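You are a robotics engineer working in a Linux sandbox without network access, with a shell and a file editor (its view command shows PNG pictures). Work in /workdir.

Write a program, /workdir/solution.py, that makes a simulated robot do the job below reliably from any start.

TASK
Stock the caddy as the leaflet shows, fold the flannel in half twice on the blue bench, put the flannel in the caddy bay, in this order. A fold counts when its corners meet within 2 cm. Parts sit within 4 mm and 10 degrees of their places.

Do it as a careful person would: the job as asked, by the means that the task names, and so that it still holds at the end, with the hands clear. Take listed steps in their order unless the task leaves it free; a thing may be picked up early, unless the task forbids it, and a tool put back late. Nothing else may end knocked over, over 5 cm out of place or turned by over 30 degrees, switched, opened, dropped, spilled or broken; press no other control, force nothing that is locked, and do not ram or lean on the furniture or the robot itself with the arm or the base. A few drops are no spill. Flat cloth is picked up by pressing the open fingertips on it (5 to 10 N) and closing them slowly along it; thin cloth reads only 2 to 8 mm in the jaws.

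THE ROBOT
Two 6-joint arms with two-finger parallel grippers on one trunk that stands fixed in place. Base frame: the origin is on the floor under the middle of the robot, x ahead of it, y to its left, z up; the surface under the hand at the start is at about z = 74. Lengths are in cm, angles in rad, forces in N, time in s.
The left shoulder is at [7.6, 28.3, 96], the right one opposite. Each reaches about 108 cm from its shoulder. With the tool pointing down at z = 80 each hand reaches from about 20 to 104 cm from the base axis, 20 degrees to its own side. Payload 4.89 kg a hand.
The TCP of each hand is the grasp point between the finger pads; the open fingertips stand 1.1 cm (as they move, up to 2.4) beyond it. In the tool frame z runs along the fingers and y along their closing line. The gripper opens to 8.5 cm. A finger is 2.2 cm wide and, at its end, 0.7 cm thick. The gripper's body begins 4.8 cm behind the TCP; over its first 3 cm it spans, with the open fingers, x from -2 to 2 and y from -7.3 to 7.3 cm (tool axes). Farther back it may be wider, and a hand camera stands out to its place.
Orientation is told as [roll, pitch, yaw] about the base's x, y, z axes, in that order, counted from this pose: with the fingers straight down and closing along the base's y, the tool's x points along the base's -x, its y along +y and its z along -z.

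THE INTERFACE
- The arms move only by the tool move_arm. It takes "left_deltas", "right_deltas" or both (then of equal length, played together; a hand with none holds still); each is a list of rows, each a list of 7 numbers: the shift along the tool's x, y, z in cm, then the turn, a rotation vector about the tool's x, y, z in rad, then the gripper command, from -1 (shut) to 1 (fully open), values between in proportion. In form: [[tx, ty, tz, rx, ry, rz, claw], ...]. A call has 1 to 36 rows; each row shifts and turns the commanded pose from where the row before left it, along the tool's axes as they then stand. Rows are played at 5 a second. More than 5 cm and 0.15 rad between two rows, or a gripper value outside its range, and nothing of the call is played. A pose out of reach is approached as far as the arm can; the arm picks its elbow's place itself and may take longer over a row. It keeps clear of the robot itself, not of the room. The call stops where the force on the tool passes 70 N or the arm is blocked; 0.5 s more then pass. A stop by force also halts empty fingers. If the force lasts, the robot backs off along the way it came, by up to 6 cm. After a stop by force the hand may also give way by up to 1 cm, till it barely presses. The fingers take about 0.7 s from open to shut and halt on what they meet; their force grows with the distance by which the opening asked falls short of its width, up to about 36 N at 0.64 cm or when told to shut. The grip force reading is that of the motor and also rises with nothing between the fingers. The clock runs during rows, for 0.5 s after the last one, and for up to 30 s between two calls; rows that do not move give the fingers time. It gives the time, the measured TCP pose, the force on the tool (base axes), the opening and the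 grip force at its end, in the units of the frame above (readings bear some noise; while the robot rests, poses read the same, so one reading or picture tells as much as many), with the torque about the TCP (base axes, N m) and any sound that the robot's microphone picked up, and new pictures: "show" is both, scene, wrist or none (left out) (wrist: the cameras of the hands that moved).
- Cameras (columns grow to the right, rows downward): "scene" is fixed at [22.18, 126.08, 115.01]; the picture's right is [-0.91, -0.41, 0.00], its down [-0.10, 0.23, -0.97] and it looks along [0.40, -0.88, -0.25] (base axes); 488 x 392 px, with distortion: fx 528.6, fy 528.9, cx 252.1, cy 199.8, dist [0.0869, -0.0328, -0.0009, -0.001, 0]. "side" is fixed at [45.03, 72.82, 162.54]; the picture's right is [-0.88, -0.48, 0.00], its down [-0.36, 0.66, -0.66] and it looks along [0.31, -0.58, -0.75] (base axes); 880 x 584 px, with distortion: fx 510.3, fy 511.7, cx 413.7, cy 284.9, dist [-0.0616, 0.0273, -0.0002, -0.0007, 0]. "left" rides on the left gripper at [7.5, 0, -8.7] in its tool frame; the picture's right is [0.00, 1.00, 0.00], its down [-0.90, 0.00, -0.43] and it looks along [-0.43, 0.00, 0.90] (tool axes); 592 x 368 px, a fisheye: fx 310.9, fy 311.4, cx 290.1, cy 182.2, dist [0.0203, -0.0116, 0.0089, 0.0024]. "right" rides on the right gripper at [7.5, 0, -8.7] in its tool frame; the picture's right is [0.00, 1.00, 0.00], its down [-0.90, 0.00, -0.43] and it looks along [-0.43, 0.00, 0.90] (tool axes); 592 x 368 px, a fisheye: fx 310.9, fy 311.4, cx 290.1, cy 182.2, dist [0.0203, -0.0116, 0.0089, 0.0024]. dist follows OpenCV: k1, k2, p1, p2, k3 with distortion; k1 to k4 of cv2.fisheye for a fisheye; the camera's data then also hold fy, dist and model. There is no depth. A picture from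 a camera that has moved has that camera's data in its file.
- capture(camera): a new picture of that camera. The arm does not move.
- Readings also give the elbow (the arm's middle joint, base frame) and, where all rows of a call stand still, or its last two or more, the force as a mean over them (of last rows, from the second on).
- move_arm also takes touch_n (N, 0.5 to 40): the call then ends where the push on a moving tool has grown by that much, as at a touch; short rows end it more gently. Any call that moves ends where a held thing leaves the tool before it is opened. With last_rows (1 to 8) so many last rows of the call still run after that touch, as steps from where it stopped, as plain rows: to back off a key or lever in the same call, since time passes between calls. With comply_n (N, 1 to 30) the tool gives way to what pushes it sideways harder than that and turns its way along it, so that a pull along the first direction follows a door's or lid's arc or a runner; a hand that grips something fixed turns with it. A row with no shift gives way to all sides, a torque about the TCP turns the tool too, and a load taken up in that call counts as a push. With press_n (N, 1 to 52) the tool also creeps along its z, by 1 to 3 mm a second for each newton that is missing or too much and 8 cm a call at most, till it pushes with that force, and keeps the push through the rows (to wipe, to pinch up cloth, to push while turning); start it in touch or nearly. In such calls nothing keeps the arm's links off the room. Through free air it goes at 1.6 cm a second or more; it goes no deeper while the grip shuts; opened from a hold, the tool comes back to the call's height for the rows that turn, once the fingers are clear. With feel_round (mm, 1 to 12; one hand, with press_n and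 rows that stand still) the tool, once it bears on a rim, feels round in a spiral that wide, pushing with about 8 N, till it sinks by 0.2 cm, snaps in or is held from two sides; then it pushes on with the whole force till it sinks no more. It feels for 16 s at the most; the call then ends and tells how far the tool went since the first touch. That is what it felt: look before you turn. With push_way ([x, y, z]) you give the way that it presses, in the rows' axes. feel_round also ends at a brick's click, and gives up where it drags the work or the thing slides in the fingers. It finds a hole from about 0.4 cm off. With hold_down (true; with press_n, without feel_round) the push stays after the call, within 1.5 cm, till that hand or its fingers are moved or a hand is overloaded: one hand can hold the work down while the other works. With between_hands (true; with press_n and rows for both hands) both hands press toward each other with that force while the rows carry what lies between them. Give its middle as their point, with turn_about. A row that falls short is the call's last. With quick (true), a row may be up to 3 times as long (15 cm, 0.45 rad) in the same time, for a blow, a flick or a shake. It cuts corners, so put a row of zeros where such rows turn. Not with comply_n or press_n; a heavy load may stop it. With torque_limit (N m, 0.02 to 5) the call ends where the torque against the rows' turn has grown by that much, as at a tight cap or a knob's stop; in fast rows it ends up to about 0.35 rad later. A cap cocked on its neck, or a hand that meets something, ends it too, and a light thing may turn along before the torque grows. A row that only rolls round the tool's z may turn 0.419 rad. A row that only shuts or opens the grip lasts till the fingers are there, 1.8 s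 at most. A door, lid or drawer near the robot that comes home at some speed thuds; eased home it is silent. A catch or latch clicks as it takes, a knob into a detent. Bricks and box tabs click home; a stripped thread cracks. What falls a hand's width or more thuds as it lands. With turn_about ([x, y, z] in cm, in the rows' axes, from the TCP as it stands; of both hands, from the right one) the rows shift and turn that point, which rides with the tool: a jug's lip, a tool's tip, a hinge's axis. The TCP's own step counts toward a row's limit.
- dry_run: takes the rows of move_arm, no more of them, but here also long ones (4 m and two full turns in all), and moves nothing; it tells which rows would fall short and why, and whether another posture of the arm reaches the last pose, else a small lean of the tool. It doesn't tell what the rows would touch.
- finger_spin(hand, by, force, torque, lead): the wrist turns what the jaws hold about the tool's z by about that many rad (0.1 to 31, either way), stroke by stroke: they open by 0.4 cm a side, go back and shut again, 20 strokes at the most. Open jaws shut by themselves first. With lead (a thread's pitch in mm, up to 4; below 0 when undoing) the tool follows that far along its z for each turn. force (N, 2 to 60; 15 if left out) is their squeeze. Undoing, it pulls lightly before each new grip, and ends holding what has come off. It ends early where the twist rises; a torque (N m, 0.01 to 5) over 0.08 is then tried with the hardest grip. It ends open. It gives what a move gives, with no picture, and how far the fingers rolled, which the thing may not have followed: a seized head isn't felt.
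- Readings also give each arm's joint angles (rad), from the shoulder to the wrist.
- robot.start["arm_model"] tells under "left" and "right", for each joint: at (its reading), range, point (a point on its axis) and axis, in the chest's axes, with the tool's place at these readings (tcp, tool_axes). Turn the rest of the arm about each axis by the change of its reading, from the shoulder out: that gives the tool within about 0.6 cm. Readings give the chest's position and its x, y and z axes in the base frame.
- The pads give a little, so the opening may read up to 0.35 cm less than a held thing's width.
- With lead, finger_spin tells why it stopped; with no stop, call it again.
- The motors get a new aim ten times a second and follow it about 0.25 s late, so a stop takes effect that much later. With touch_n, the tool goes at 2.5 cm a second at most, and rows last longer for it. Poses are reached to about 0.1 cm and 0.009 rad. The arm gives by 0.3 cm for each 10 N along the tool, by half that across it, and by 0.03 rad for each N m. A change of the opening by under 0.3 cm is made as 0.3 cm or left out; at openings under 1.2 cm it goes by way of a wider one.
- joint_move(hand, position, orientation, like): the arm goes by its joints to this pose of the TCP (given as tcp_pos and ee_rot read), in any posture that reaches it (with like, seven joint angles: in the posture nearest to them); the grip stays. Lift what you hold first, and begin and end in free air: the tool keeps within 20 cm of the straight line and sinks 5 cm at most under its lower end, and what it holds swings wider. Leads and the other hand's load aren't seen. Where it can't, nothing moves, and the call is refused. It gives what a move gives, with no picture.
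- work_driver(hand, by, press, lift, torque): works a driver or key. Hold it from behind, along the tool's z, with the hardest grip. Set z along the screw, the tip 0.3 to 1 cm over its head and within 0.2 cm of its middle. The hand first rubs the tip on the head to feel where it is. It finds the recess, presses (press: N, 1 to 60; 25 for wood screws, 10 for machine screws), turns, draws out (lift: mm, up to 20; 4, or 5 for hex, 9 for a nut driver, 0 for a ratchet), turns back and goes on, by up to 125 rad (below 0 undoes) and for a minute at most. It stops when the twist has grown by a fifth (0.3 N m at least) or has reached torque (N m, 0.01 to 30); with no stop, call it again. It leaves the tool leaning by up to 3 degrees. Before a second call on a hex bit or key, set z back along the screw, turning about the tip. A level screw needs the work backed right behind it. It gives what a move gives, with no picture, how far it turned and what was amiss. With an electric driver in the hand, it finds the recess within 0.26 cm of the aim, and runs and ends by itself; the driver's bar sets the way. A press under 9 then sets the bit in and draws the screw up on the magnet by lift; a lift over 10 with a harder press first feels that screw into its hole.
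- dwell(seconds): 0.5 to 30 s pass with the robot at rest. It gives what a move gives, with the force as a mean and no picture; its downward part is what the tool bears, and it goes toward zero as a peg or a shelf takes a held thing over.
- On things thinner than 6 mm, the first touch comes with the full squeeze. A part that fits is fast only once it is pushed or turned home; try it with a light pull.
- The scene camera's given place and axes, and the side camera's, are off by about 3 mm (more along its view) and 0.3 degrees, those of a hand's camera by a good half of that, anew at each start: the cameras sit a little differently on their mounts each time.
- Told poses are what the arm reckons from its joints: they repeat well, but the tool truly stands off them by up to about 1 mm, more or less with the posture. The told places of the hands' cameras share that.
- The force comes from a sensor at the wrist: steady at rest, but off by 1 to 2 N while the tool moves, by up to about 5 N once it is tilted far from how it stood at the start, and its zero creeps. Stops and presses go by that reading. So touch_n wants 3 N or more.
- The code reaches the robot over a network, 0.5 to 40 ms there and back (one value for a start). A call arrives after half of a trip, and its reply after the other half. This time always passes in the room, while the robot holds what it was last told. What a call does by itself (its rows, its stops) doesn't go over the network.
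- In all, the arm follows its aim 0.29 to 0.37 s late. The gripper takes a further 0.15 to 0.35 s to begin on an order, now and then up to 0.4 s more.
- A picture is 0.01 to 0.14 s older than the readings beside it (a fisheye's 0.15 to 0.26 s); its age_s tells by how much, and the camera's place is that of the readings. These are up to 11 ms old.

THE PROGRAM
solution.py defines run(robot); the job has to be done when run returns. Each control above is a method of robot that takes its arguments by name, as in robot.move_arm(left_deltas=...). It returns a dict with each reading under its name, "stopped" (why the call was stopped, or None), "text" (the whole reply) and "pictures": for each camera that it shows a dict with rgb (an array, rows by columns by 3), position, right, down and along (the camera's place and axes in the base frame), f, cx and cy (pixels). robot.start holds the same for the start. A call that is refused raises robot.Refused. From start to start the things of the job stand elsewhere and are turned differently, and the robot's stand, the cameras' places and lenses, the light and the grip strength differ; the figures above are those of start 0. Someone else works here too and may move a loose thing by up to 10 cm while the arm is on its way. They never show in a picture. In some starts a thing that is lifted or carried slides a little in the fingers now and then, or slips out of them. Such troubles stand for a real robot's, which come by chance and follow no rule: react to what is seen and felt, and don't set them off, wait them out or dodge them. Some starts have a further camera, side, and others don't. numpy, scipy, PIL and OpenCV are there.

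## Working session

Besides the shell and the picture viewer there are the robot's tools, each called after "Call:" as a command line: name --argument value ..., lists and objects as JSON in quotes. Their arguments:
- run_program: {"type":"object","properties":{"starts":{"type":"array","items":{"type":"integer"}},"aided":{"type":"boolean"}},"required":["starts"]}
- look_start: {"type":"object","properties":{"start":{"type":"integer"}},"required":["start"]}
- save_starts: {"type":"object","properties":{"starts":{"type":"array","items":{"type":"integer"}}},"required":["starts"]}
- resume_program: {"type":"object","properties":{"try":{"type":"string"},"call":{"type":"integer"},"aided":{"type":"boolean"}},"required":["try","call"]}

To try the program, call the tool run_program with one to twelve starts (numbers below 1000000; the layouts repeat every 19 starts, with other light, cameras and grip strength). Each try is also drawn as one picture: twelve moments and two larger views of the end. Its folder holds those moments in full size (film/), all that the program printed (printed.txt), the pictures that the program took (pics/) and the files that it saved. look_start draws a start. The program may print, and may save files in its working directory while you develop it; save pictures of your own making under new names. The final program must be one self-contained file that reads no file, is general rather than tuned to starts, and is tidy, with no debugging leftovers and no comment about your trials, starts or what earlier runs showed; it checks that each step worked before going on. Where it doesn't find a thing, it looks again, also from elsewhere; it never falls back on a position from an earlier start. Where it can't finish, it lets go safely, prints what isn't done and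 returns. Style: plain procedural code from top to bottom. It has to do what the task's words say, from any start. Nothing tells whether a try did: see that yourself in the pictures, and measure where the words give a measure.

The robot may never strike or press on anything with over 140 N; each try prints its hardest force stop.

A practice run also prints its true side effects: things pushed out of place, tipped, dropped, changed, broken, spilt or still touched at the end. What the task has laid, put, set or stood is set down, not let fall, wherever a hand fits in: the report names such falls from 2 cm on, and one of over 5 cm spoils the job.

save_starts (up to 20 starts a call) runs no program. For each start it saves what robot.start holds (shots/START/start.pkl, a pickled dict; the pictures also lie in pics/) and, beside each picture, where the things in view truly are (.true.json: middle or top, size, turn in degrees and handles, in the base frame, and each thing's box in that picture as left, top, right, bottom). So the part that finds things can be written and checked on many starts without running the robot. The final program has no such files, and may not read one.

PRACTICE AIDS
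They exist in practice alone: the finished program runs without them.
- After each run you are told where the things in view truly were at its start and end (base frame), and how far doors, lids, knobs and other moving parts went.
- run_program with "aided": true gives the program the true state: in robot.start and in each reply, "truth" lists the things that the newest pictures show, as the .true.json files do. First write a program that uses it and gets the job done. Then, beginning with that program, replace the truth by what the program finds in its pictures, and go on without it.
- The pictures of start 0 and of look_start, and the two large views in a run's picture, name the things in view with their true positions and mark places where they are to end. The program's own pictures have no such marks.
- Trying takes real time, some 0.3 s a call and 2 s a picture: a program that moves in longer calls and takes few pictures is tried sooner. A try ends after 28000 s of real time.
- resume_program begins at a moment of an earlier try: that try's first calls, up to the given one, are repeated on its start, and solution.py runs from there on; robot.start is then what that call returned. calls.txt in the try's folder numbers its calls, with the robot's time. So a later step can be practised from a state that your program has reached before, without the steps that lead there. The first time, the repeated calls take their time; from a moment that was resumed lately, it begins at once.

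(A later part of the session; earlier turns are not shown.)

```bash
cd /workdir; cat src/h_fold.py
```

```text
# ---------------------------------------------------------------- the flannel as a rectangle

# A box is (x, y, angle, length along that angle, width). Its corners go by two signs: far or near, left or right.
CORNERS = np.array([[-1, 1], [-1, -1], [1, 1], [1, -1]])
OVERHANG = 2.8
CORNER_OVERHANG = 3.8
SIZES = ([(SHORT_SIDE, LONG_SIDE)], [(SHORT_SIDE / 2, LONG_SIDE), (LONG_SIDE / 2, SHORT_SIDE)], [(SHORT_SIDE / 2, LONG_SIDE / 2)])


def turned(box):
    """The same rectangle as seen from each of its sides, the one that faces the robot first."""
    boxes = [np.r_[box[:2], wrap(box[2] + quarter * math.pi / 2), np.roll(box[3:], quarter)] for quarter in range(4)]
    return sorted(boxes, key=lambda box: abs(box[2]))


def corner_of(box, signs):
    return box[:2] + (box[3:] / 2 * signs) @ frame(box[2])


def tip_at(points, box, signs):
    """The outline's outermost point toward this corner of the box, and by how much it falls short of that corner."""
    reach = (points - corner_of(box, signs)) @ (unit(signs) @ frame(box[2]))
    return points[reach > reach.max() - 0.08].mean(0), -reach.max()


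def neat_box(points, folds, slack):
    """The rectangle that the outline makes, if it is that of the sheet after so many neat folds; else None.

    A side that overhangs the bench droops, so it is reckoned from the far side.
    """
    middle, sizes, degrees = cv2.minAreaRect(points.astype(np.float32))
    fit = least_squares(lambda box: (np.abs((points - box[:2]) @ frame(box[2]).T) - box[3:] / 2).max(1),
                        [*middle, math.radians(degrees), *sizes], loss="cauchy", f_scale=0.3)
    box = turned(fit.x)[0]
    droops = all(overhang(corner_of(box, signs)) > -0.5 for signs in CORNERS[:2])
    ragged = np.percentile(np.abs(fit.fun), 90)
    log("BOX", folds, box, "ragged %.2f" % ragged, np.array([tip_at(points, box, signs)[1] for signs in CORNERS]), droops)  #DEV
    for length, width in (size for pair in SIZES[folds] for size in (pair, pair[::-1])):
        excess = box[3:] - (length, width)
        if ragged < 1.5 and excess.max() < slack and excess[0] > -1.4 - 2.5 * droops and excess[1] > -1.4:
            return np.r_[box[:2] + excess[0] / 2 * heading(box[2]), box[2], length, box[4]] if droops and length > 20.0 else box
    return None


def free_corners(points, box, open_way):
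    """The box's corners that are the sheet's own and lie on the bench, as (place, way inward, how blunt)."""
    return [(corner_of(box, signs), -unit(signs) @ frame(box[2]), tip_at(points, box, signs)[1]) for signs in CORNERS
            if signs @ frame(box[2]) @ open_way >= 0.7 * open_way @ open_way and overhang(corner_of(box, signs)) < -0.8]


def outline_shift(points, views, part):
    """How far the outline has moved by these pictures, as told by a part of its points."""
    seen, real = flannel_outline(views)
    normals, shift = inward_ways(points)[part], np.zeros(2)
    facing = normals @ inward_ways(seen)[real].T > 0.9
    for slack in (3.0, 1.5, 0.8):
        gaps = np.linalg.norm(points[part, None] + shift - seen[real], axis=-1) + 99 * ~facing
        found = gaps.min(1, initial=99) < slack
        if found.mean() < 0.25:
            raise Trouble("the flannel is not where it was")
        moves = (seen[real][gaps.argmin(1)] - points[part])[found]
        shift = least_squares(lambda shift: np.r_[((moves - shift) * normals[found]).sum(1), shift], shift, loss="soft_l1", f_scale=0.15).x
    log("shift", shift, found.mean().round(2))  #DEV
    return shift


# ---------------------------------------------------------------- smoothing the flannel's corners

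def iron(spots, poses, width):
    """Holds the cloth down with one fingertip and draws the other out over the corner, till the hands stand at these poses."""
    starts = {hand: (position + at_height(width / 2 * spots[hand][1], 0.0), axes) for hand, (position, axes) in poses.items()}
    if len(poses) == 1:
        park(*(OTHER[hand] for hand in poses))
    come_over(starts, 0.0, 3.0)
    for hand, (position, axes) in starts.items():
        move(hand, position - 0.6 * UP, axes, step=0.4, touch_n=3.0)
    hs = {h: round(place_of(h)[2] - poses[h][0][2], 2) for h in poses}; log("IRON", {h: spots[h][0] for h in spots}, round(width, 1), hs)  #DEV
    play({hand: [(place_of(hand) - at_height(opened / 2 * spots[hand][1], 0.0), axes_of(hand), opened)
                 for opened in (0.0, 0.0, *np.linspace(0.4, width, int(width / 0.35)), width, width)] for hand in poses}, press_n=5.0)
    ft("ironing", True)  #DEV
    withdraw(*poses)
    ft("ironed", True)  #DEV


def iron_corners(corners):
    """Smooths out these (place, way inward, how blunt) with both hands at once where they can, else one by one."""
    for pair in (corners[:2], corners[2:]) if corners else ():
        width = np.clip(2.0 * max([blunt for *_, blunt in pair], default=0.0) + 1.5, 3.8, 8.0)
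        pair = [(xy + (LIP + 0.1) * inward, inward) for xy, inward, _ in pair]
        _, spots, poses = plan_pair(pair, width, 0, (0.0, -0.2, 0.2)) if len(pair) == 2 else (None, None, None)
        if poses:
            iron(spots, poses, width)
            continue
        for spot in pair:
            _, poses = min((plan_pinch({hand: spot}, {hand: 0.0}, width, 0, (0.0, -0.2, 0.2)) for hand in HANDS), key=lambda plan: plan[0])
            if poses:
                iron(dict.fromkeys(poses, spot), poses, width)


# ---------------------------------------------------------------- sliding the flannel to the bench's edge

def room_of(box, places):
    """How clear of things this rectangle is at each (x, y, angle), and how far inside the bench's edges."""
    shape = strip(AHEAD, (-box[3] / 2, box[3] / 2), (box[4] / 2,) * 2) @ [1, 1j]
    points = (places[..., :2] @ [1, 1j])[..., None] + np.exp(1j * places[..., 2:]) * shape
    points = np.stack([points.real, points.imag], -1)
    return map_value(state["room"], points, 9.0).min(-1), map_value(state["inside"], points, -9.0).min(-1)


def berth(box, slant, beyond):
    """The (x, y, angle), clear of things, at which the rectangle stands at a slant to the bench's near edge and so far beyond it."""
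    point, angle = state["front"]
    depth = box[3:] / 2 @ np.abs(heading(slant)) - beyond
    places = np.array([[*point + np.array([depth, aside]) @ frame(angle), angle + slant] for aside in np.arange(-20.0, 20.0, 0.5)])
    return places[np.argmax(np.minimum(room_of(box, places)[0], 5.0) - 0.05 * np.abs(places[:, 1]))]


def plan_slide(box, goal, presses, yaw):
    """The cheapest way to slide the rectangle, turn it and slide it on to its goal, with the hands at these places of it.

    The hands end at this yaw against it. Gives the cost and the hands' poses on the way; None for these if it would run into something.
    """
    turn = np.array([0.0, 0.0, wrap(goal[2] - box[2])])
    vias = [box[:2], *goal[:2] + box_points(np.arange(0.0, 25.0, 2.0), np.arange(-10.0, 15.0, 2.0), (0,))[:, :2]]
    routes = np.array([[box[:3], [*via, box[2]], [*via, box[2]] + turn, [*goal[:2], box[2]] + turn] for via in vias])
    room, inside = room_of(box, np.linspace(routes[:, :-1], routes[:, 1:], 7, axis=2).reshape(len(vias), -1, 3))
    costs = (0.06 * np.linalg.norm(np.diff(routes[..., :2], axis=1), axis=2).sum(1) - np.minimum(room, 2.0).mean(1)
             - np.minimum(room.min(1), 2.0) - np.minimum(inside.min(1) + CORNER_OVERHANG, 0.0))
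    clear = room.min(1) > np.minimum(room[:, 0], 0.7) - 0.5
    options = [(math.inf, None)]
    for index in np.argsort(costs + 99 * ~clear)[:min(12, clear.sum())]:
        legs = [np.linspace(start, end, 1 + math.ceil(np.linalg.norm((end - start) * [1, 1, 20]) / 4))[1:]
                for start, end in zip(routes[index], routes[index][1:])]
        try:
            stages = [tip_poses({hand: (place[:2] + offset @ frame(place[2]), 0.0, place[2] - box[2] - turn[2] + yaw * np.sign(turn[2]), 0.0)
                                 for hand, offset in presses.items()}, slack=0) for place in np.vstack([box[:3], *legs])]
        except Trouble:
            continue
        lean = max(np.linalg.norm(yaw_and_lean(pose[1])[1]) for stage in stages for pose in stage.values())
        options.append((costs[index] + 3.0 * lean + 0.3 * abs(turn[2]), stages))
    return min(options, key=lambda option: option[0])


def slide(options, width):
    """Presses the fingertips on the flannel and slides it by the best of these (box, goal, presses, yaw). Gives its turn, or None."""
    (cost, stages), box, goal = min(((plan_slide(*option), *option[:2]) for option in options), key=lambda plan: plan[0][0])
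    log("slide", round(cost, 2), box, goal)  #DEV
    if stages is None:
        return None
    hands = list(stages[0])
    if len(hands) == 1:
        park(OTHER[hands[0]])
    come_over(stages[0], width, 3.0)
    for hand, (position, axes) in stages[0].items():
        move(hand, position - (0.5 + TIP - tip_length(width)) * UP, axes, step=0.4, touch_n=3.0)
    ft("pressed", True)  #DEV
    sunk = {hand: (place_of(hand) - stages[0][hand][0])[2] * UP for hand in hands}
    travel({hand: [(None,)] + [(stage[hand][0] + sunk[hand], stage[hand][1]) for stage in stages[1:]] for hand in hands}, step=1.5, press_n=5.0)
    ft("slid", True)  #DEV
    withdraw(*hands)
    state["flannel"] = goal[:2]
    return wrap(goal[2] - box[2])


def berth_side(box, folds):
    """Slides the sheet until a side overhangs the bench's near edge, or the halved sheet until a short side does."""
    options = []
    for side in turned(box):
        goal = berth(side, 0.0, OVERHANG)
        if folds == 0 and abs(side[2]) < 1.2:
            lead = np.sign((goal - side[:3])[:2] @ heading(side[2])) * (side[3] / 2 - 7.0)
            options.append((side, goal, {hand: np.array([lead, SIDE[hand] * (side[4] / 2 - 6.5)]) for hand in HANDS}, 0.0))
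        if folds == 1 and side[3] > side[4]:
            options += [(side, goal, {hand: sign * SIDE[hand] * (side[3] / 2 - 6.5) * AHEAD for hand in HANDS}, math.pi / 4) for sign in (1, -1)]
    return slide(options, 0.0)


def berth_corner(box):
    """Slides and turns the folded flannel until its near left corner overhangs the bench's near edge."""
    return slide([(box, berth(box, math.pi / 4, CORNER_OVERHANG), {"right": (box[3:] / 2 - 7.0) * [-1, 1]}, math.pi / 2)], OPEN)


# ---------------------------------------------------------------- folding the flannel

PITCH = 0.75
FACE_INSET = 2.2


def slanted(hand, xy, height, angle, pitch, splay):
    """The pose whose fingertips are there and close in the upright plane along `angle`: pitched that way, and swung inward by `splay`."""
    way = heading(angle)
    axes = tool_axes(0.0, pitch * way) @ DOWN @ tool_axes(angle - SIDE[hand] * math.pi / 2, -SIDE[hand] * splay * across(way))
    return at_height(xy, BENCH_Z + height) - TIP * axes[:, 2], axes


def steer(stages, angle, splay, **options):
    """Takes the fingertips through stages of ({hand: xy}, height, pitch, opening). Tells whether nothing stopped them."""
    return travel({hand: [(*slanted(hand, spots[hand], height, angle, pitch, splay), width) for spots, height, pitch, width in stages]
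                   for hand in stages[0][0]}, **options)


def moved(spots, shift):
    return {hand: xy + shift for hand, xy in spots.items()}


def edge_spot(xy, angle):
    """Where the line from xy along this angle is just short of the bench's near edge."""
    return xy + (overhang(xy) - 0.3) / math.cos(angle - state["front"][1]) * heading(angle)


def scooping(spots, angle, back, height, width):
    """The stage that has the lower fingertips so far back from these spots and so high."""
    shift = width / 2 * heading(PITCH) + (TIP - tip_length(width)) * heading(PITCH - math.pi / 2)
    return moved(spots, (shift[0] - back) * heading(angle)), height + shift[1], PITCH, width


def take_by_faces(spots, angle, splay):
    """Brings one finger of each hand up under the overhanging flannel and shuts the other on it from above."""
    first, *rest = scooping(spots, angle, 5.0, 10.0, OPEN)
    aside = 6.0 * (len(spots) - 1) * LEFT
    if not (steer([({hand: xy + SIDE[hand] * aside for hand, xy in first.items()}, *rest)], angle, splay, step=4.5)
            and steer([scooping(spots, angle, 4.5, -3.8, OPEN)], angle, splay, step=3.0, rest=1)):
        raise Trouble("an arm was stopped on its way to the flannel")
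    steps = [(0.0, -3.8, OPEN)] * 2 + [(0.1, -2.4, OPEN), (0.4, -0.8, OPEN)] + [(0.4, -0.6, width) for width in np.arange(7.8, 2.5, -0.5)]
    steps += [(0.3, -0.2, 2.2), (0.2, 0.1, 1.6), (0.1, 0.4, 1.2), (0.0, 0.7, 0.0)]
    steer([scooping(spots, angle, *step) for step in steps], angle, splay, step=1.2, rest=5)
    [look(h) for h in spots]; rel("gripped", spots)  #DEV
    if not all(holds(hand) for hand in spots):
        back_off(spots, angle, splay)
        raise Trouble("the fingers did not catch the flannel")


def back_off(spots, angle, splay):
    """Lets go of the flannel where it was taken by its faces."""
    steer([(spots, 0.9, PITCH, None)], angle, splay, step=1.5)
    steer([scooping(spots, angle, 0.7, -1.0, 3.5)] * 4 + [scooping(spots, angle, 6.0, -1.0, 3.5), scooping(spots, angle, 6.0, 10.0, 3.5)],
          angle, splay, step=1.5)


def smooth_down(spots, height, angle, pitch, splay, stroke, width):
    """Opens the fingers to this width, and with one of them strokes the end that they held over, in an arc that ends at this shift."""
    way, level = unit(stroke), math.copysign(0.12, stroke @ heading(angle))
    level = max(pitch, level, key=lambda pitch: pitch / level)
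    steer([(spots, height, pitch, 1.2)] * 3 + [(moved(spots, (width / 2 - 0.6) * way), height + 0.9, pitch, width)] * 3, angle, splay, step=1.0)
    rel("opened", spots)  #DEV
    steer([(moved(spots, width / 2 * way + share * stroke), height + rise, level, None) for share, rise in ((0.35, 0.9), (0.7, 0.4), (1.0, -0.2))],
          angle, splay, step=0.6)
    rel("stroked", spots)  #DEV
    withdraw(*spots)


def flip_stages(starts, ends, pitch, *sweeps):
    """Stages on the arc from the starts over to the ends, by the angle swept."""
    radius = max(np.linalg.norm(ends[hand] - starts[hand]) for hand in HANDS) / 2
    return [({hand: ends[hand] + (1 + math.cos(sweep)) / 2 * (starts[hand] - ends[hand]) for hand in HANDS},
             np.interp(sweep, (0, 2), (0.9, 1.5)) + 0.6 * radius * math.sin(sweep), np.interp(sweep, (0.3, 2.8), (PITCH, pitch)), None)
            for sweep in sweeps]


def plan_flip(box):
    """Where the fingertips take the box's near side, where they lay it so that its corners meet the far ones, and how deep they bite."""
    axes = frame(box[2])
    loop = 1.2 if box[4] > 20.0 else 2.0
    spots, ends, bites = {}, {}, []
    for hand in HANDS:
        near = corner_of(box, np.array([-1, SIDE[hand]])) - SIDE[hand] * FACE_INSET * axes[1]
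        spots[hand] = edge_spot(near, box[2])
        bites.append((spots[hand] - near) @ axes[0])
        ends[hand] = near + (box[3] - bites[-1] - loop) * axes[0]
    log("bites", np.array(bites), "spots", *spots.values(), "ends", *ends.values())  #DEV
    return spots, ends, max(bites)


def flip(points, box):
    """Takes the overhanging side by its faces and lays it over onto the far side.

    Where the far side is hard to reach, the hands first draw the flannel nearer.
    """
    spots, ends, bite = plan_flip(box)
    angle, inward = box[2], heading(box[2])
    splay = 0.25 if box[4] < 20.0 else 0.05
    options = [(pitch + 2.0 * max(pitch - 0.1, 0.0) + 0.07 * draw, draw, pitch)
               for draw in range(0, int(box[3] / 2 - 5)) for pitch in np.arange(-0.3, 0.6, 0.1)
               if min(spare_reach(hand, *slanted(hand, ends[hand] + (bite + 1.0 - draw) * inward, 1.5, angle, pitch, splay)) for hand in HANDS) > 1.0]
    if not options:
        raise Trouble("the flannel's far side is out of reach")
    _, draw, pitch = min(options)
    log("flip draw", draw, "pitch", round(pitch, 2))  #DEV
    take_by_faces(spots, angle, splay)
    starts, ends, points = moved(spots, -draw * inward), moved(ends, -draw * inward), points - draw * inward
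    state["flannel"] = box[:2] + (box[3] / 4 - draw) * inward
    try:
        if not steer(flip_stages(starts, ends, pitch, 0.0, 0.4, 0.8, 1.2, 1.6, 1.9), angle, splay, step=1.5, rest=2) or not all(map(holds, HANDS)):
            raise Trouble("the flannel slipped out of the fingers")
        rel("top", HANDS)  #DEV
        depth = points @ inward
        shift = outline_shift(points, [look(hand) for hand in HANDS], depth > depth.max() - 5.0)
        if np.linalg.norm(shift) > 2.0:
            raise Trouble("the flannel is not where it was")
        ends = moved(ends, shift - np.clip(shift, -0.3, 0.3))
        if not steer(flip_stages(starts, ends, pitch, 2.2, 2.5, 2.8, math.pi), angle, splay, step=1.2, rest=2) or not all(map(holds, HANDS)):
            raise Trouble("the flannel slipped out of the fingers")
    except Trouble:
        swept = math.acos(np.clip(1 - 2 * (tip_of("left")[:2] - starts["left"]) @ inward / ((ends["left"] - starts["left"]) @ inward), -1, 1))
        steer(flip_stages(starts, ends, pitch, *np.linspace(swept, 0.0, 6)), angle, splay, step=1.5)
        back_off(starts, angle, splay)
        raise
    [look(h) for h in HANDS]; rel("down", HANDS)  #DEV
    smooth_down(ends, 1.5, angle, pitch, splay, (bite + 0.2) * inward, 3.4)


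# ---------------------------------------------------------------- putting the flannel away

BAY_SIZE = np.array([21.0, 21.4])
BAY_FLOOR = 0.5


def check_caddy():
    """Looks whether the caddy still stands where it did, and follows it if not."""
    caddy = spot_caddy([view_from_above("right", state["caddy"][:2] + 10.0 * AHEAD, 26.0, 0.0)])
    log("CADDY", caddy, state["caddy"])  #DEV
    if caddy is not None and 2.0 < np.linalg.norm((caddy - state["caddy"])[:2]) < 12.0 and abs(wrap(caddy[2] - state["caddy"][2])) < 0.5:
        state["caddy"] = caddy


def put_in_bay(points, box):
    """Takes all layers by their overhanging open corner, hangs the folded flannel and lays it square in the middle of the bay."""
    park("left")
    check_caddy()
    angle, tip = box[2] - math.pi / 4, tip_at(points, box, np.array([-1, 1]))[0]
    spots = {"right": edge_spot(tip, angle)}
    bite, reach = np.linalg.norm(spots["right"] - tip), np.linalg.norm(spots["right"] - box[:2])
    free = reach + np.linalg.norm(box[3:]) / 2
    take_by_faces(spots, angle, 0.0)
    new_angle = state["caddy"][2] + wrap(-state["caddy"][2], math.pi / 2) - math.pi / 4
    way, hold = heading(new_angle), {"right": (0.0, math.pi / 2)}
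    end = from_caddy(state["caddy"], BAY_MIDDLE)[:2] - (reach - 0.9) * way
    log("bay", end, "bite %.1f free %.1f" % (bite, free))  #DEV
    swing(hold, [(spots["right"] + run * free * heading(angle), height * free, angle, tilt)
                 for run, height, tilt in ((0.1, 0.3, PITCH), (0.4, 0.8, 0.5), (0.7, 1.3, 0.3))], step=1.8)
    rel("raised", spots)  #DEV
    swing(hold, [(end + free * way, free + 6.0, new_angle, 0.3)], rest=4)
    rel("hung", spots)  #DEV
    swing(hold, [(end + run * free * way, BAY_FLOOR + 1.5 + height * free, new_angle, tilt)
                 for run, height, tilt in ((1.0, 0.92, 0.3), (0.55, 0.6, 0.4), (0.2, 0.25, 0.45), (0.0, 0.0, 0.45))], step=1.2)
    look("right"); rel("laid", spots)  #DEV
    smooth_down({"right": end}, BAY_FLOOR + 1.5, new_angle, 0.45, 0.0, -(bite - 0.5) * way, 2.0)


def flannel_on_caddy():
    """Looks down into the caddy. Gives the flannel's points in and over it, from the bay's middle and in the caddy's axes."""
    middle = from_caddy(state["caddy"], BAY_MIDDLE)[:2]
    view = view_from_above("right", middle + 3.0 * AHEAD, 22.0, 0.0)
    orange = to_map(view, coloured(view, "flannel") & (view["red"] > 0.63) & (view["blue"] < -0.8), BENCH_Z + 1.2) > 0.5
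    cloth = largest(cv2.morphologyEx(orange.astype(np.uint8), cv2.MORPH_OPEN, disc(6)) > 0)
    return (MAP_XY[cloth & caddy_map(2.0)] - middle) @ frame(state["caddy"][2]).T


def press_in_bay(spot, width):
    """The pose that has the right hand's fingertips on the bay's floor at this place; the hand comes to 4 cm above it."""
    poses = tip_poses({"right": (from_caddy(state["caddy"], BAY_MIDDLE + spot)[:2], BAY_FLOOR, 0.0, 0.0)}, slack=0)
    come_over(poses, width, 4.0)
    return poses


def iron_in_bay(cloth):
    """Smooths the open corner, which points toward the near left, if the bay's walls leave room for the finger."""
    axes = frame(state["caddy"][2])
    signs = np.sign(axes @ (LEFT - AHEAD))
    corner = np.percentile(cloth * signs, 98, axis=0) + 0.3
    if (corner < BAY_SIZE / 2 - 1.4).all():
        inward = -unit(signs) @ axes
        spots = {"right": (from_caddy(state["caddy"], BAY_MIDDLE + corner * signs)[:2] + (LIP + 0.3) * inward, inward)}
        for _, (position, tool) in pinch_choices("right", spots["right"][0] + (1.8 - LIP) * inward, inward, 0.0, (0.0,), 0.0)[:1]:
            iron(spots, {"right": (position + BAY_FLOOR * UP, tool)}, 3.6)


def centre_in_bay():
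    """Checks that the folded flannel lies in the bay, slides it to the middle where it is near a wall, and smooths it."""
    for _ in range(4):
        cloth = flannel_on_caddy()
        log("INBAY", len(cloth) * CELL ** 2, cloth.min(0, initial=99), cloth.max(0, initial=-99)); ft("inbay")  #DEV
        if not 0.75 < len(cloth) * CELL ** 2 / (SHORT_SIDE * LONG_SIDE / 4) < 1.3:
            break
        offset = (cloth.min(0) + cloth.max(0)) / 2
        if (np.abs(cloth) < BAY_SIZE / 2).all() and np.linalg.norm(offset) < 2.0:
            iron_in_bay(cloth)
            return
        (position, axes), = press_in_bay(offset, 6.0).values()
        move("right", position - UP, axes, step=0.4, touch_n=3.0)
        travel({"right": [(None,), (place_of("right") - at_height(offset @ frame(state["caddy"][2]), 0.0),)]}, step=0.6, press_n=5.0)
        withdraw("right")
    raise Trouble("the flannel does not lie folded in the bay")


def fetch_back():
    """If the flannel has come down in the bay, pinches it up and lays it on the bench again."""
    cloth = flannel_on_caddy()
    within = cloth[(np.abs(cloth) < BAY_SIZE / 2 - [3.0, 5.5]).all(1)]
    log("FETCH", len(cloth), len(within))  #DEV
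    if len(within) * CELL ** 2 > 10.0:
        if pinch(press_in_bay(within[np.linalg.norm(within - cloth.mean(0), axis=1).argmin()], 5.0), 5.0, 7.0):
            raise Trouble("the fingers did not catch the flannel")
        carry({"right": [(tip_of("right")[:2], 28.0, 0.0, 0.0)]})
        state["inward", "right"] = math.pi / 2
        draw_out("right")
        release("right")
```

```bash
cd /workdir; cat src/d_stock.py
```

```text
# ---------------------------------------------------------------- looking round

def survey():
    """Pictures of the whole bench from both hands. Keeps the maps of its top and of its bare part."""
    views = []
    for x, y, z in ((56.0, 27.0, 126.0), (72.0, 21.0, 120.0)):
        travel({hand: route(hand, *camera_pose([x, y * SIDE[hand], z]), BENCH_Z + 16, OPEN) for hand in HANDS}, step=4.8, rest=1)
        views += [look(hand) for hand in HANDS]
    state["bare"] = bare_bench(views)
    state["top"] = filled_hull(largest(state["bare"]))
    if state["top"].sum() * CELL ** 2 < 2000:
        raise Trouble("the blue bench is not in sight")
    return views


def view_from_above(hand, xy, distance, yaw=None):
    """A picture with the fingers pointing at this place on the bench from that far."""
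    away = outward(hand, xy)
    for lean in (0.0, 0.15, 0.3, 0.45, 0.6, 0.75):
        axes = tool_axes(bearing(away) if yaw is None else yaw, lean * away)
        position = at_height(xy, BENCH_Z) - distance * axes[:, 2]
        if spare_reach(hand, position, axes) > 1:
            travel({hand: route(hand, position, axes, min(position[2], BENCH_Z + 16), OPEN)}, step=4.8, rest=1)
            return look(hand)
    raise Trouble("a place on the bench is out of reach")


def hand_for(xy, swap):
    """The right hand where it reaches well, since it serves the caddy; with `swap` the other one, if it reaches."""
    spare = {hand: spare_reach(hand, at_height(xy, BENCH_Z + 14), tool_axes()) for hand in HANDS}
    hand = "right" if spare["right"] > min(2.0, spare["left"]) and xy[1] < 25.0 else "left"
    return OTHER[hand] if swap and spare[OTHER[hand]] > 0 and SIDE[hand] * xy[1] < 30.0 else hand


def measure_caddy(views, empty):
    """Finds the caddy by its empty pockets. While all are empty, they also calibrate the right camera."""
    caddy = spot_caddy(views)
    if caddy is None:
        raise Trouble("the caddy is not in sight")
    park("left")
    close = []
    for turn, height in ((-1.3, 9.0), (0.0, 19.0), (0.0, 9.0), (1.55, 9.0)):
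        yaw = wrap(caddy[2] + turn)
        position = from_caddy(caddy, (-11.5, 0.0)) + at_height(2.5 * heading(yaw), height)
        if spare_reach("right", position, tool_axes(yaw)) > 0:
            travel({"right": route("right", position, tool_axes(yaw), position[2], OPEN)}, step=4.8, rest=3)
            close.append(look("right"))
    if not close:
        raise Trouble("the caddy is out of reach")
    caddy = fit_caddy(close, caddy, empty, spans=(1.0, 0.6))[0]
    caddy, mount, agreeing = fit_caddy(close, caddy, empty, calibrate=len(empty) == len(POCKETS))
    log("caddy", caddy, mount * [1, 1, 1, 57, 57, 57], agreeing, state["T"].get("caddy bay"))  #DEV
    if agreeing < 0.25 * len(rim_points(empty)[0]):
        raise Trouble("the caddy's pockets are not clear in the pictures")
    state["caddy"], state["mount"]["right"] = caddy, mount
    note_things(state["bare"])


def caddy_map(margin):
    return (np.abs((MAP_XY - state["caddy"][:2]) @ frame(state["caddy"][2]).T) < CADDY_SIZE / 2 + margin).all(-1)


def block_map():
    if "block" not in state:
        return np.zeros(MAP_XY.shape[:2], bool)
    return (np.abs((MAP_XY - state["block"]["middle"][:2]) @ frame(state["block"]["yaw"]).T) < (4.9, 2.4)).all(-1)


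def part_on_bench(view, name):
    """The part as this picture shows it on the bench, or None. Neither the block nor a drawing on the leaflet may pass for it."""
    allowed = (state["inside"] > -2.0) & ~caddy_map(-1.0) & (state["room"] > -3.0)
    return spot_part(view, name, allowed if name == "block" else allowed & ~block_map())


def spot_parts(views, names):
    """Notes where the pictures show these parts on the bench."""
    for name in names:
        found = [part for part in (part_on_bench(view, name) for view in views) if part]
        state["spotted"][name] = [part["middle"][:2] for part in sorted(found, key=lambda part: -part["match"])]
        log("spotted", name, [(p["middle"], round(p["match"], 2)) for p in found])  #DEV


def find_part(name, swap=False):
    """Looks closely at the part where it was last seen, else seeks it anew. Gives the hand, the part and the picture."""
    for _ in range(3):
        for _ in range(8):
            if not state["spotted"][name]:
                break
            xy = state["spotted"][name].pop(0)
            hand = "left" if name == "block" else hand_for(xy, swap)
            park(OTHER[hand])
            view = view_from_above(hand, xy, 16.0)
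            part = part_on_bench(view, name)
            log("close", name, part and (part["middle"], round(part["match"], 2), part["rest"][2]))  #DEV
            if part and part["match"] > 0.4:
                state["spotted"][name] = [part["middle"][:2]]
                if np.linalg.norm(part["middle"][:2] - xy) < 3:
                    return hand, part, view
        spot_parts(survey(), [name])
        note_things(state["bare"])
    raise Trouble(f"the {name} is not in sight")


# ---------------------------------------------------------------- handling the parts

# How far below the top the fingertips take an upright part, and the widths that the jaws meet along its x, y and z.
GRIPS = {"jar": (2.0, (4.4, 4.4, None)), "brush": (1.1, (None, 2.4, 3.8)), "eraser": (1.2, (4.8, 2.0, None)),
         "white dauber": (2.0, (2.4, 2.4, None)), "red dauber": (2.0, (2.4, 2.4, None)), "block": (1.4, (None, 4.5, None))}
CARRY = 8.0
TALLEST = 6.5
POCKET_DEPTH = 1.85


def clearance(view, part, points):
    """The least room round these points, from what the picture shows besides the part and the bench."""
    key = ("room", part["name"])
    if key not in view:
        pixels = np.stack(np.mgrid[:view["rgb"].shape[0], :view["rgb"].shape[1]][::-1], -1)
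        beyond = map_value(depth_inside(state["top"]), on_level(view, pixels, BENCH_Z)) < 0.7
        free = view["bench"] | beyond | ~view["seen"] | hull_mask(view, clouds_of(part["name"], part["middle"], part["axes"]), 5)
        free = cv2.morphologyEx(free.astype(np.uint8), cv2.MORPH_CLOSE, disc(2)) > 0
        view[key] = ndimage.distance_transform_edt(free) - ndimage.distance_transform_edt(~free)
    room = sample(view[key], project(view, points), 50.0)
    return (room * np.linalg.norm(points - view["position"], axis=1) / view["focal"][0]).min()


def turns_to_go(name, axes):
    """How many quarter turns in the jaws it takes to stand the part upright."""
    rise = abs(axes[2, 2]) if name == "eraser" else axes[2, 2]
    return 0 if rise > 0.9 else 2 if rise < -0.9 or (name == "brush" and abs(axes[2, 1]) > 0.9) else 1


def upright_grips(hand, part):
    """Ways to take an upright part from above: the tool's axes, the fingertips' place, the width, and how the part is to rest next."""
    depth, (lengthwise, crosswise, _) = GRIPS[part["name"]]
    tips = part["middle"] + UP * (half_height(part["name"], UPRIGHT) - depth)
    if part["name"] in ROUND:
        ways = [(yaw, crosswise, True) for yaw in np.radians(np.arange(-120, 121, 15))]
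    else:
        ways = [(wrap(part["yaw"] + turn), crosswise, lengthwise is None) for turn in (0, math.pi)]
        ways += [(wrap(part["yaw"] + turn), lengthwise, True) for turn in (-math.pi / 2, math.pi / 2) if lengthwise]
    for yaw, width, fits in ways:
        along = heading(yaw) * np.sign(heading(yaw) @ outward(hand, tips))
        for lean, aside in itertools.product((0.0, 0.15, 0.3, 0.45), (0.0, -2.0, 2.0) if width < 3 and part["name"] not in ROUND else (0.0,)):
            final = fits and hand == "right" and lean == aside == 0
            yield {"axes": tool_axes(yaw, lean * along), "tips": tips + at_height(aside * along, 0.0), "width": width,
                   "next": None if final else UPRIGHT, "merit": (1.2 if final else 0.5 * fits * (width < 3)) - 3 * lean - 0.3 * abs(aside)}


def lying_grips(hand, part):
    """Ways to take a fallen part: aslant, to give it a quarter turn toward upright, or from above, only to bring it into the open."""
    name, axes = part["name"], part["axes"]
    for index, width in enumerate(GRIPS[name][1]):
        for hinge in (axes[:, index], -axes[:, index]) if width and abs(axes[2, index]) < 0.05 else ():
            turned = spin(hinge * math.pi / 2) @ axes
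            if turns_to_go(name, turned) >= turns_to_go(name, axes):
                continue
            top = np.cross(UP, hinge)
            if name in ROUND:
                point = part["middle"] + (axes[:, 2] if turned[2, 2] > 0.9 else UP) * (half_height(name, UPRIGHT) - 1.0)
            else:
                point = part["middle"] + UP * min(half_height(name, axes) - 1.1, 3.0) + top * min(half_height(name, turned) - 0.8, 3.0)
            ways = [(0.6, 1, True), (0.95, -1, True), *itertools.product((0.0, -0.2, 0.2, -0.4, 0.4), (1, -1), (False,))]
            for slant, facing, turning in ways:
                tool = tool_axes(bearing(-facing * top), -slant * top[:2])
                depth = min(0.8, (point[2] - BENCH_Z - 0.25 - 1.1 * math.sin(abs(slant))) / math.cos(slant))
                crowding = overlap(arm_balls(hand, point - (2.2 - depth) * tool[:, 2], tool)[:-6], TALLEST) if turning else 0.0
                if depth > 0.2 * (name in ROUND):
                    yield {"axes": tool, "tips": point + depth * tool[:, 2], "width": width, "merit": 2.3 * turning - abs(slant) - 2 * crowding,
                           "next": (UPRIGHT if turned[2, 2] > 0.9 else turned) if turning else axes}


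def choose_grip(hand, part, view):
    """The grip in reach that has the most merit and room for the fingers."""
    best = (-math.inf, None)
    for grip in (upright_grips if part["rest"] is UPRIGHT else lying_grips)(hand, part):
        axes, width = grip["axes"], grip["width"]
        position = grip["tips"] - axes[:, 2] * tip_length(width)
        if min(spare_reach(hand, position + UP * rise, axes) for rise in (0, CARRY)) < 0.3:
            continue
        for spare in (2.0, 1.2):
            half = (width + spare) / 2
            fingers = box_points((-1.1, 0, 1.1), (-half - 0.9, -half, half, half + 0.9), (2.3, 1.0))
            room = min(clearance(view, part, position + fingers @ axes.T), 0.5)
            score = grip["merit"] + 3 * room + 0.2 * spare - 0.15 * abs(yaw_and_lean(axes)[0] - 0.2)
            if score > best[0]:
                best = (score, {**grip, "spare": spare})
    if best[1] is None:
        raise Trouble(f"the {part['name']} is out of reach")
    log("grip", round(best[0], 2), np.r_[yaw_and_lean(best[1]["axes"])], best[1]["tips"], best[1]["width"], best[1]["spare"], best[1]["next"] is None or best[1]["next"][2])  #DEV
    return best[1]


def pick_part(hand, part, grip, lift=CARRY):
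    """Takes the part and lifts it. Gives how it sits in the hand."""
    name, axes, width, spare = part["name"], grip["axes"], grip["width"], grip["spare"]
    depth = part["middle"][2] + half_height(name, part["axes"]) - grip["tips"][2]
    above = grip["tips"] - axes[:, 2] * tip_length(width) + UP * (depth + 3.5)
    travel({hand: route(hand, above, axes, BENCH_Z + 14, OPEN)}, rest=2)
    seen = fit_resting(look(hand), name, part["rest"], part["middle"][:2], part["yaw"], rounds=3)
    log("pregrasp", name, seen["middle"], round(seen["yaw"], 3), round(seen["match"], 2), "first", part["middle"], round(part["yaw"], 3))  #DEV
    if seen["match"] < 0.3 or np.linalg.norm(seen["middle"] - part["middle"]) > 1.0:
        raise Trouble(f"the {name} is not where it was")
    any_yaw = name in ROUND and abs(part["axes"][2, 2]) > 0.9
    turn = spin(UP * (0.0 if any_yaw else seen["yaw"] - part["yaw"]))
    axes = turn @ axes
    position = seen["middle"] + turn @ (grip["tips"] - part["middle"]) - axes[:, 2] * tip_length(width)
    move(hand, position + UP * (depth + 1.5), axes, width + spare, rest=1)
    if not move(hand, position, axes, step=0.5, touch_n=6.0):
        raise Trouble(f"the fingers met something beside the {name}")
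    settle(hand, position, axes)
    play({hand: [(*state["pose"][hand], opened) for opened in (width + spare / 2, width + 0.1, width - 0.4, 0.0, 0.0)]})
    held = {"name": name, "width": opening(hand), "middle": axes.T @ (seen["middle"] - place_of(hand)) * [1, 0, 1],
            "axes": axes.T @ turn @ part["axes"]}
    if abs(opening(hand) - width + 0.1) > 0.5:
        move(hand, width=width + spare, rest=2)
        raise Trouble(f"the grip on the {name} failed")
    look(hand)  #DEV
    move(hand, position + UP * lift, step=2.5, rest=1)
    check_held(hand, held)
    log("held", held["width"], held["middle"])  #DEV
    return held


def carrying_pose(held, foot, part_axes):
    """The tool's pose that rests the held part on the point `foot`, turned as given."""
    axes = part_axes @ held["axes"].T
    return foot + UP * half_height(held["name"], part_axes) - axes @ held["middle"], axes


def check_held(hand, held):
    if abs(opening(hand) - held["width"]) > 0.5:
        state["spotted"][held["name"]] = [place_of(hand)[:2]]
        raise Trouble(f"the {held['name']} slipped out of the fingers")


def let_go(hand, held, spare):
    position, axes = state["pose"][hand]
    play({hand: [(position, axes, held["width"] + share * spare) for share in (0.5, 1.0, 1.0)]})
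    move(hand, position + UP * 4.0, step=1.2)


def free_spot():
    """A bare place on the bench that both hands reach."""
    room = np.minimum(np.minimum(state["room"], state["inside"]), 10.0)
    for places in state["spotted"].values():
        for xy in places[:2]:
            room = np.minimum(room, np.linalg.norm(MAP_XY - xy, axis=-1) - 1.5)
    far = np.max([np.linalg.norm(MAP_XY - shoulder(hand)[:2], axis=-1) for hand in HANDS], 0)
    score = room - 0.05 * far - 5 * np.maximum(far - 87, 0)
    return MAP_XY[np.unravel_index(score.argmax(), score.shape)]


def set_down(hand, held, rest):
    """Rests the held part in the open, turned so that it is easy to take again."""
    name, xy, options = held["name"], free_spot(), []
    for yaw in np.radians(np.arange(0, 360, 15)):
        part_axes = spin(yaw * UP) @ rest
        position, axes = carrying_pose(held, at_height(xy, BENCH_Z), part_axes)
        if min(spare_reach(hand, position + UP * rise, axes) for rise in (0, CARRY)) > 0.5:
            part = {"name": name, "middle": at_height(xy, BENCH_Z + half_height(name, rest)), "axes": part_axes}
            merits = [grip["merit"] for grip in lying_grips("right", part) if spare_reach("right", grip["tips"], grip["axes"]) > 3.0]
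            options.append((max(merits, default=0.0) - 2 * overlap(arm_balls(hand, position, axes)[:-6], TALLEST)
                            - 0.2 * abs(yaw_and_lean(axes)[0] - yaw_of(hand)) - 0.2 * abs(yaw_and_lean(axes)[0]), position, axes))
    if not options:
        raise Trouble(f"there is no place in reach for the {name}")
    _, position, axes = max(options, key=lambda option: option[0])
    state["spotted"][name] = [xy]
    height = max(position[2] + CARRY, place_of(hand)[2])
    travel({hand: [(at_height(place_of(hand), height),), (at_height(position, height), axes), (position + UP * 1.5,)]}, step=3.0, rest=1)
    check_held(hand, held)
    look(hand)  #DEV
    move(hand, position - UP * 0.6, axes, step=0.25, touch_n=3.0)
    log("set down at", xy, place_of(hand) - position, np.r_[yaw_and_lean(axes)], round(_, 2))  #DEV
    let_go(hand, held, 2.0)


def insert(held, empty):
    """Sets the held part into its pocket, feeling round for it where it does not sink in at once."""
    name, caddy = held["name"], state["caddy"]
    askew = bearing((DOWN @ held["axes"])[:, 0])
    turn = 0.0 if name in ROUND else wrap(math.pi / 2 - askew - 0.1, math.pi) + 0.1
    if abs(turn) > 1 and yaw_of("right") < caddy[2]:
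        turn -= math.pi
    position, axes = carrying_pose(held, from_caddy(caddy, POCKETS[name][0]), spin((caddy[2] + turn + askew) * UP))
    watch = position + at_height(4.5 * heading(caddy[2] + turn), 5.5)
    travel({"right": [(at_height(watch, max(watch[2], place_of("right")[2])), axes), (watch,)]}, step=3.0, rest=3)
    check_held("right", held)
    view = look("right")
    view["seen"] &= ~hull_mask(view, clouds_of(name, place_of("right") + axes @ held["middle"], axes @ held["axes"]), 12)
    caddy, _, agreeing = fit_caddy([view], caddy, empty)
    log("caddy again", caddy - state["caddy"], agreeing)  #DEV
    if agreeing < 15:
        state["caddy lost"] = True
        raise Trouble("the caddy is not where it was")
    foot = from_caddy(caddy, POCKETS[name][0])
    position, axes = carrying_pose(held, foot, spin((caddy[2] + turn + askew) * UP))
    travel({"right": [(position + UP * 5.5, axes), (position + UP * 1.2,)]}, step=2.0, rest=1)
    look("right")  #DEV
    offsets = [np.zeros(2)] + [radius * heading(caddy[2] + turn + sixth * math.pi / 3) for radius in (0.16, 0.32) for sixth in (0, 3, 1, -1, 2, -2)]
    start = 0.4
    for offset in offsets:
        aim = position + at_height(offset, 0.0)
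        if not move("right", aim + UP * start, axes, step=0.4, touch_n=6.0):
            start = place_of("right")[2] - position[2] + 0.4
        settle("right", aim + UP * start, axes)
        check_held("right", held)
        move("right", aim - UP * 2.4, axes, step=0.2, touch_n=4.0)
        sunk = position[2] - place_of("right")[2]
        log("insert", name, offset, "sunk", round(sunk, 2))  #DEV
        check_held("right", held)
        if sunk > 1.3:
            let_go("right", held, 0.9)
            return foot
        if sunk > 0.6:
            break
        start = max(start, 0.4 - sunk)
        move("right", aim + UP * start, step=0.5)
    raise Trouble(f"the {name} does not go into its pocket")


def press_home(name, foot):
    """Feels with the shut fingertips for the part's top, and presses it down where it stands proud."""
    top = foot + UP * (2 * half_height(name, UPRIGHT) - POCKET_DEPTH + tip_length(0.0))
    travel({"right": [(top + UP * 2.5, None, 0.0)]}, rest=3)
    for force in (4.0, 15.0):
        move("right", top - UP * 0.8, step=0.3, touch_n=force)
        proud = place_of("right")[2] - top[2]
        log("proud", name, round(proud, 2))  #DEV
        move("right", top + UP * 2.5, step=1.5)
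        if proud < 0.2:
            break
    if abs(proud) > 0.3:
        raise Trouble(f"the {name} does not sit in its pocket")


def stock(name, empty):
    """Brings one part into its pocket, by way of the open bench where it has to be stood up or taken afresh."""
    failures = 0
    for _ in range(14):
        hand, held = "right", None
        try:
            if state.pop("caddy lost", False):
                measure_caddy(survey(), empty)
            hand, part, view = find_part(name, swap=failures % 2 == 1 and failures > 1)
            grip = choose_grip(hand, part, view)
            held = pick_part(hand, part, grip)
            if grip["next"] is None:
                press_home(name, insert(held, empty))
                return
            set_down(hand, held, grip["next"])
            failures = 0
        except Trouble as trouble:
            log("TROUBLE", trouble); look(hand); state["robot"].capture(camera="scene"); state["calls"] += 1  #DEV
            failures += 1
            move(hand, at_height(place_of(hand), max(place_of(hand)[2], BENCH_Z + 14)), step=2.0)
            if held and state["asked"][hand] == 0 and abs(opening(hand) - held["width"]) < 0.5:
                set_down(hand, held, part["axes"])
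            if failures > 5 or "sight" in str(trouble):
                raise
    raise Trouble(f"the {name} is not in the caddy")


def stock_caddy():
    views = survey()
    names = list(POCKETS)
    measure_caddy(views, names)
    state["spotted"] = {}
    spot_parts(views, ["block"])
    state["block"] = find_part("block")[1]
    spot_parts(views, names)
    for index, name in enumerate(names):
        stock(name, names[index:])
        del state["spotted"][name]


def shift_block(xy, yaw):
    """Carries the daubers' block just clear of the bench to this place, and looks whether it stands there."""
    for _ in range(6):
        hand, block, view = find_part("block")
        state["block"], turn = block, wrap(yaw - block["yaw"], math.pi)
        log("BLOCK", block["middle"], round(block["yaw"], 2), "goal", xy, round(yaw, 2))  #DEV
        if np.linalg.norm(block["middle"][:2] - xy) < 1.0 and abs(turn) < 0.1:
            return
        try:
            held = pick_part(hand, block, choose_grip(hand, block, view), 0.6)
            position, axes = carrying_pose(held, at_height(xy, BENCH_Z), spin(turn * UP) @ block["axes"])
            move(hand, position + 0.6 * UP, axes, step=2.0, rest=1)
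            check_held(hand, held)
            move(hand, position - 0.6 * UP, step=0.25, touch_n=3.0)
            let_go(hand, held, 2.0)
            state["spotted"]["block"] = [xy]
        except Trouble:
            log("TROUBLE block")  #DEV
            move(hand, width=OPEN, rest=3)
    raise Trouble("the block is not in its place")


def clear_block():
    """Makes room for the flannel: shifts the block to the left as far as the way is free."""
    survey()
    note_things(state["bare"])
    places = state["block"]["middle"][:2] + np.arange(27.0)[:, None] * LEFT
    ahead = places + 10.0 * LEFT
    free = np.minimum(map_value(state["room"], ahead), map_value(state["inside"], ahead)) > 4.0
    shift_block(places[max(np.cumprod(free).sum() - 1, 0)] + 4.0 * free[0] * LEFT, state["block"]["yaw"])
```

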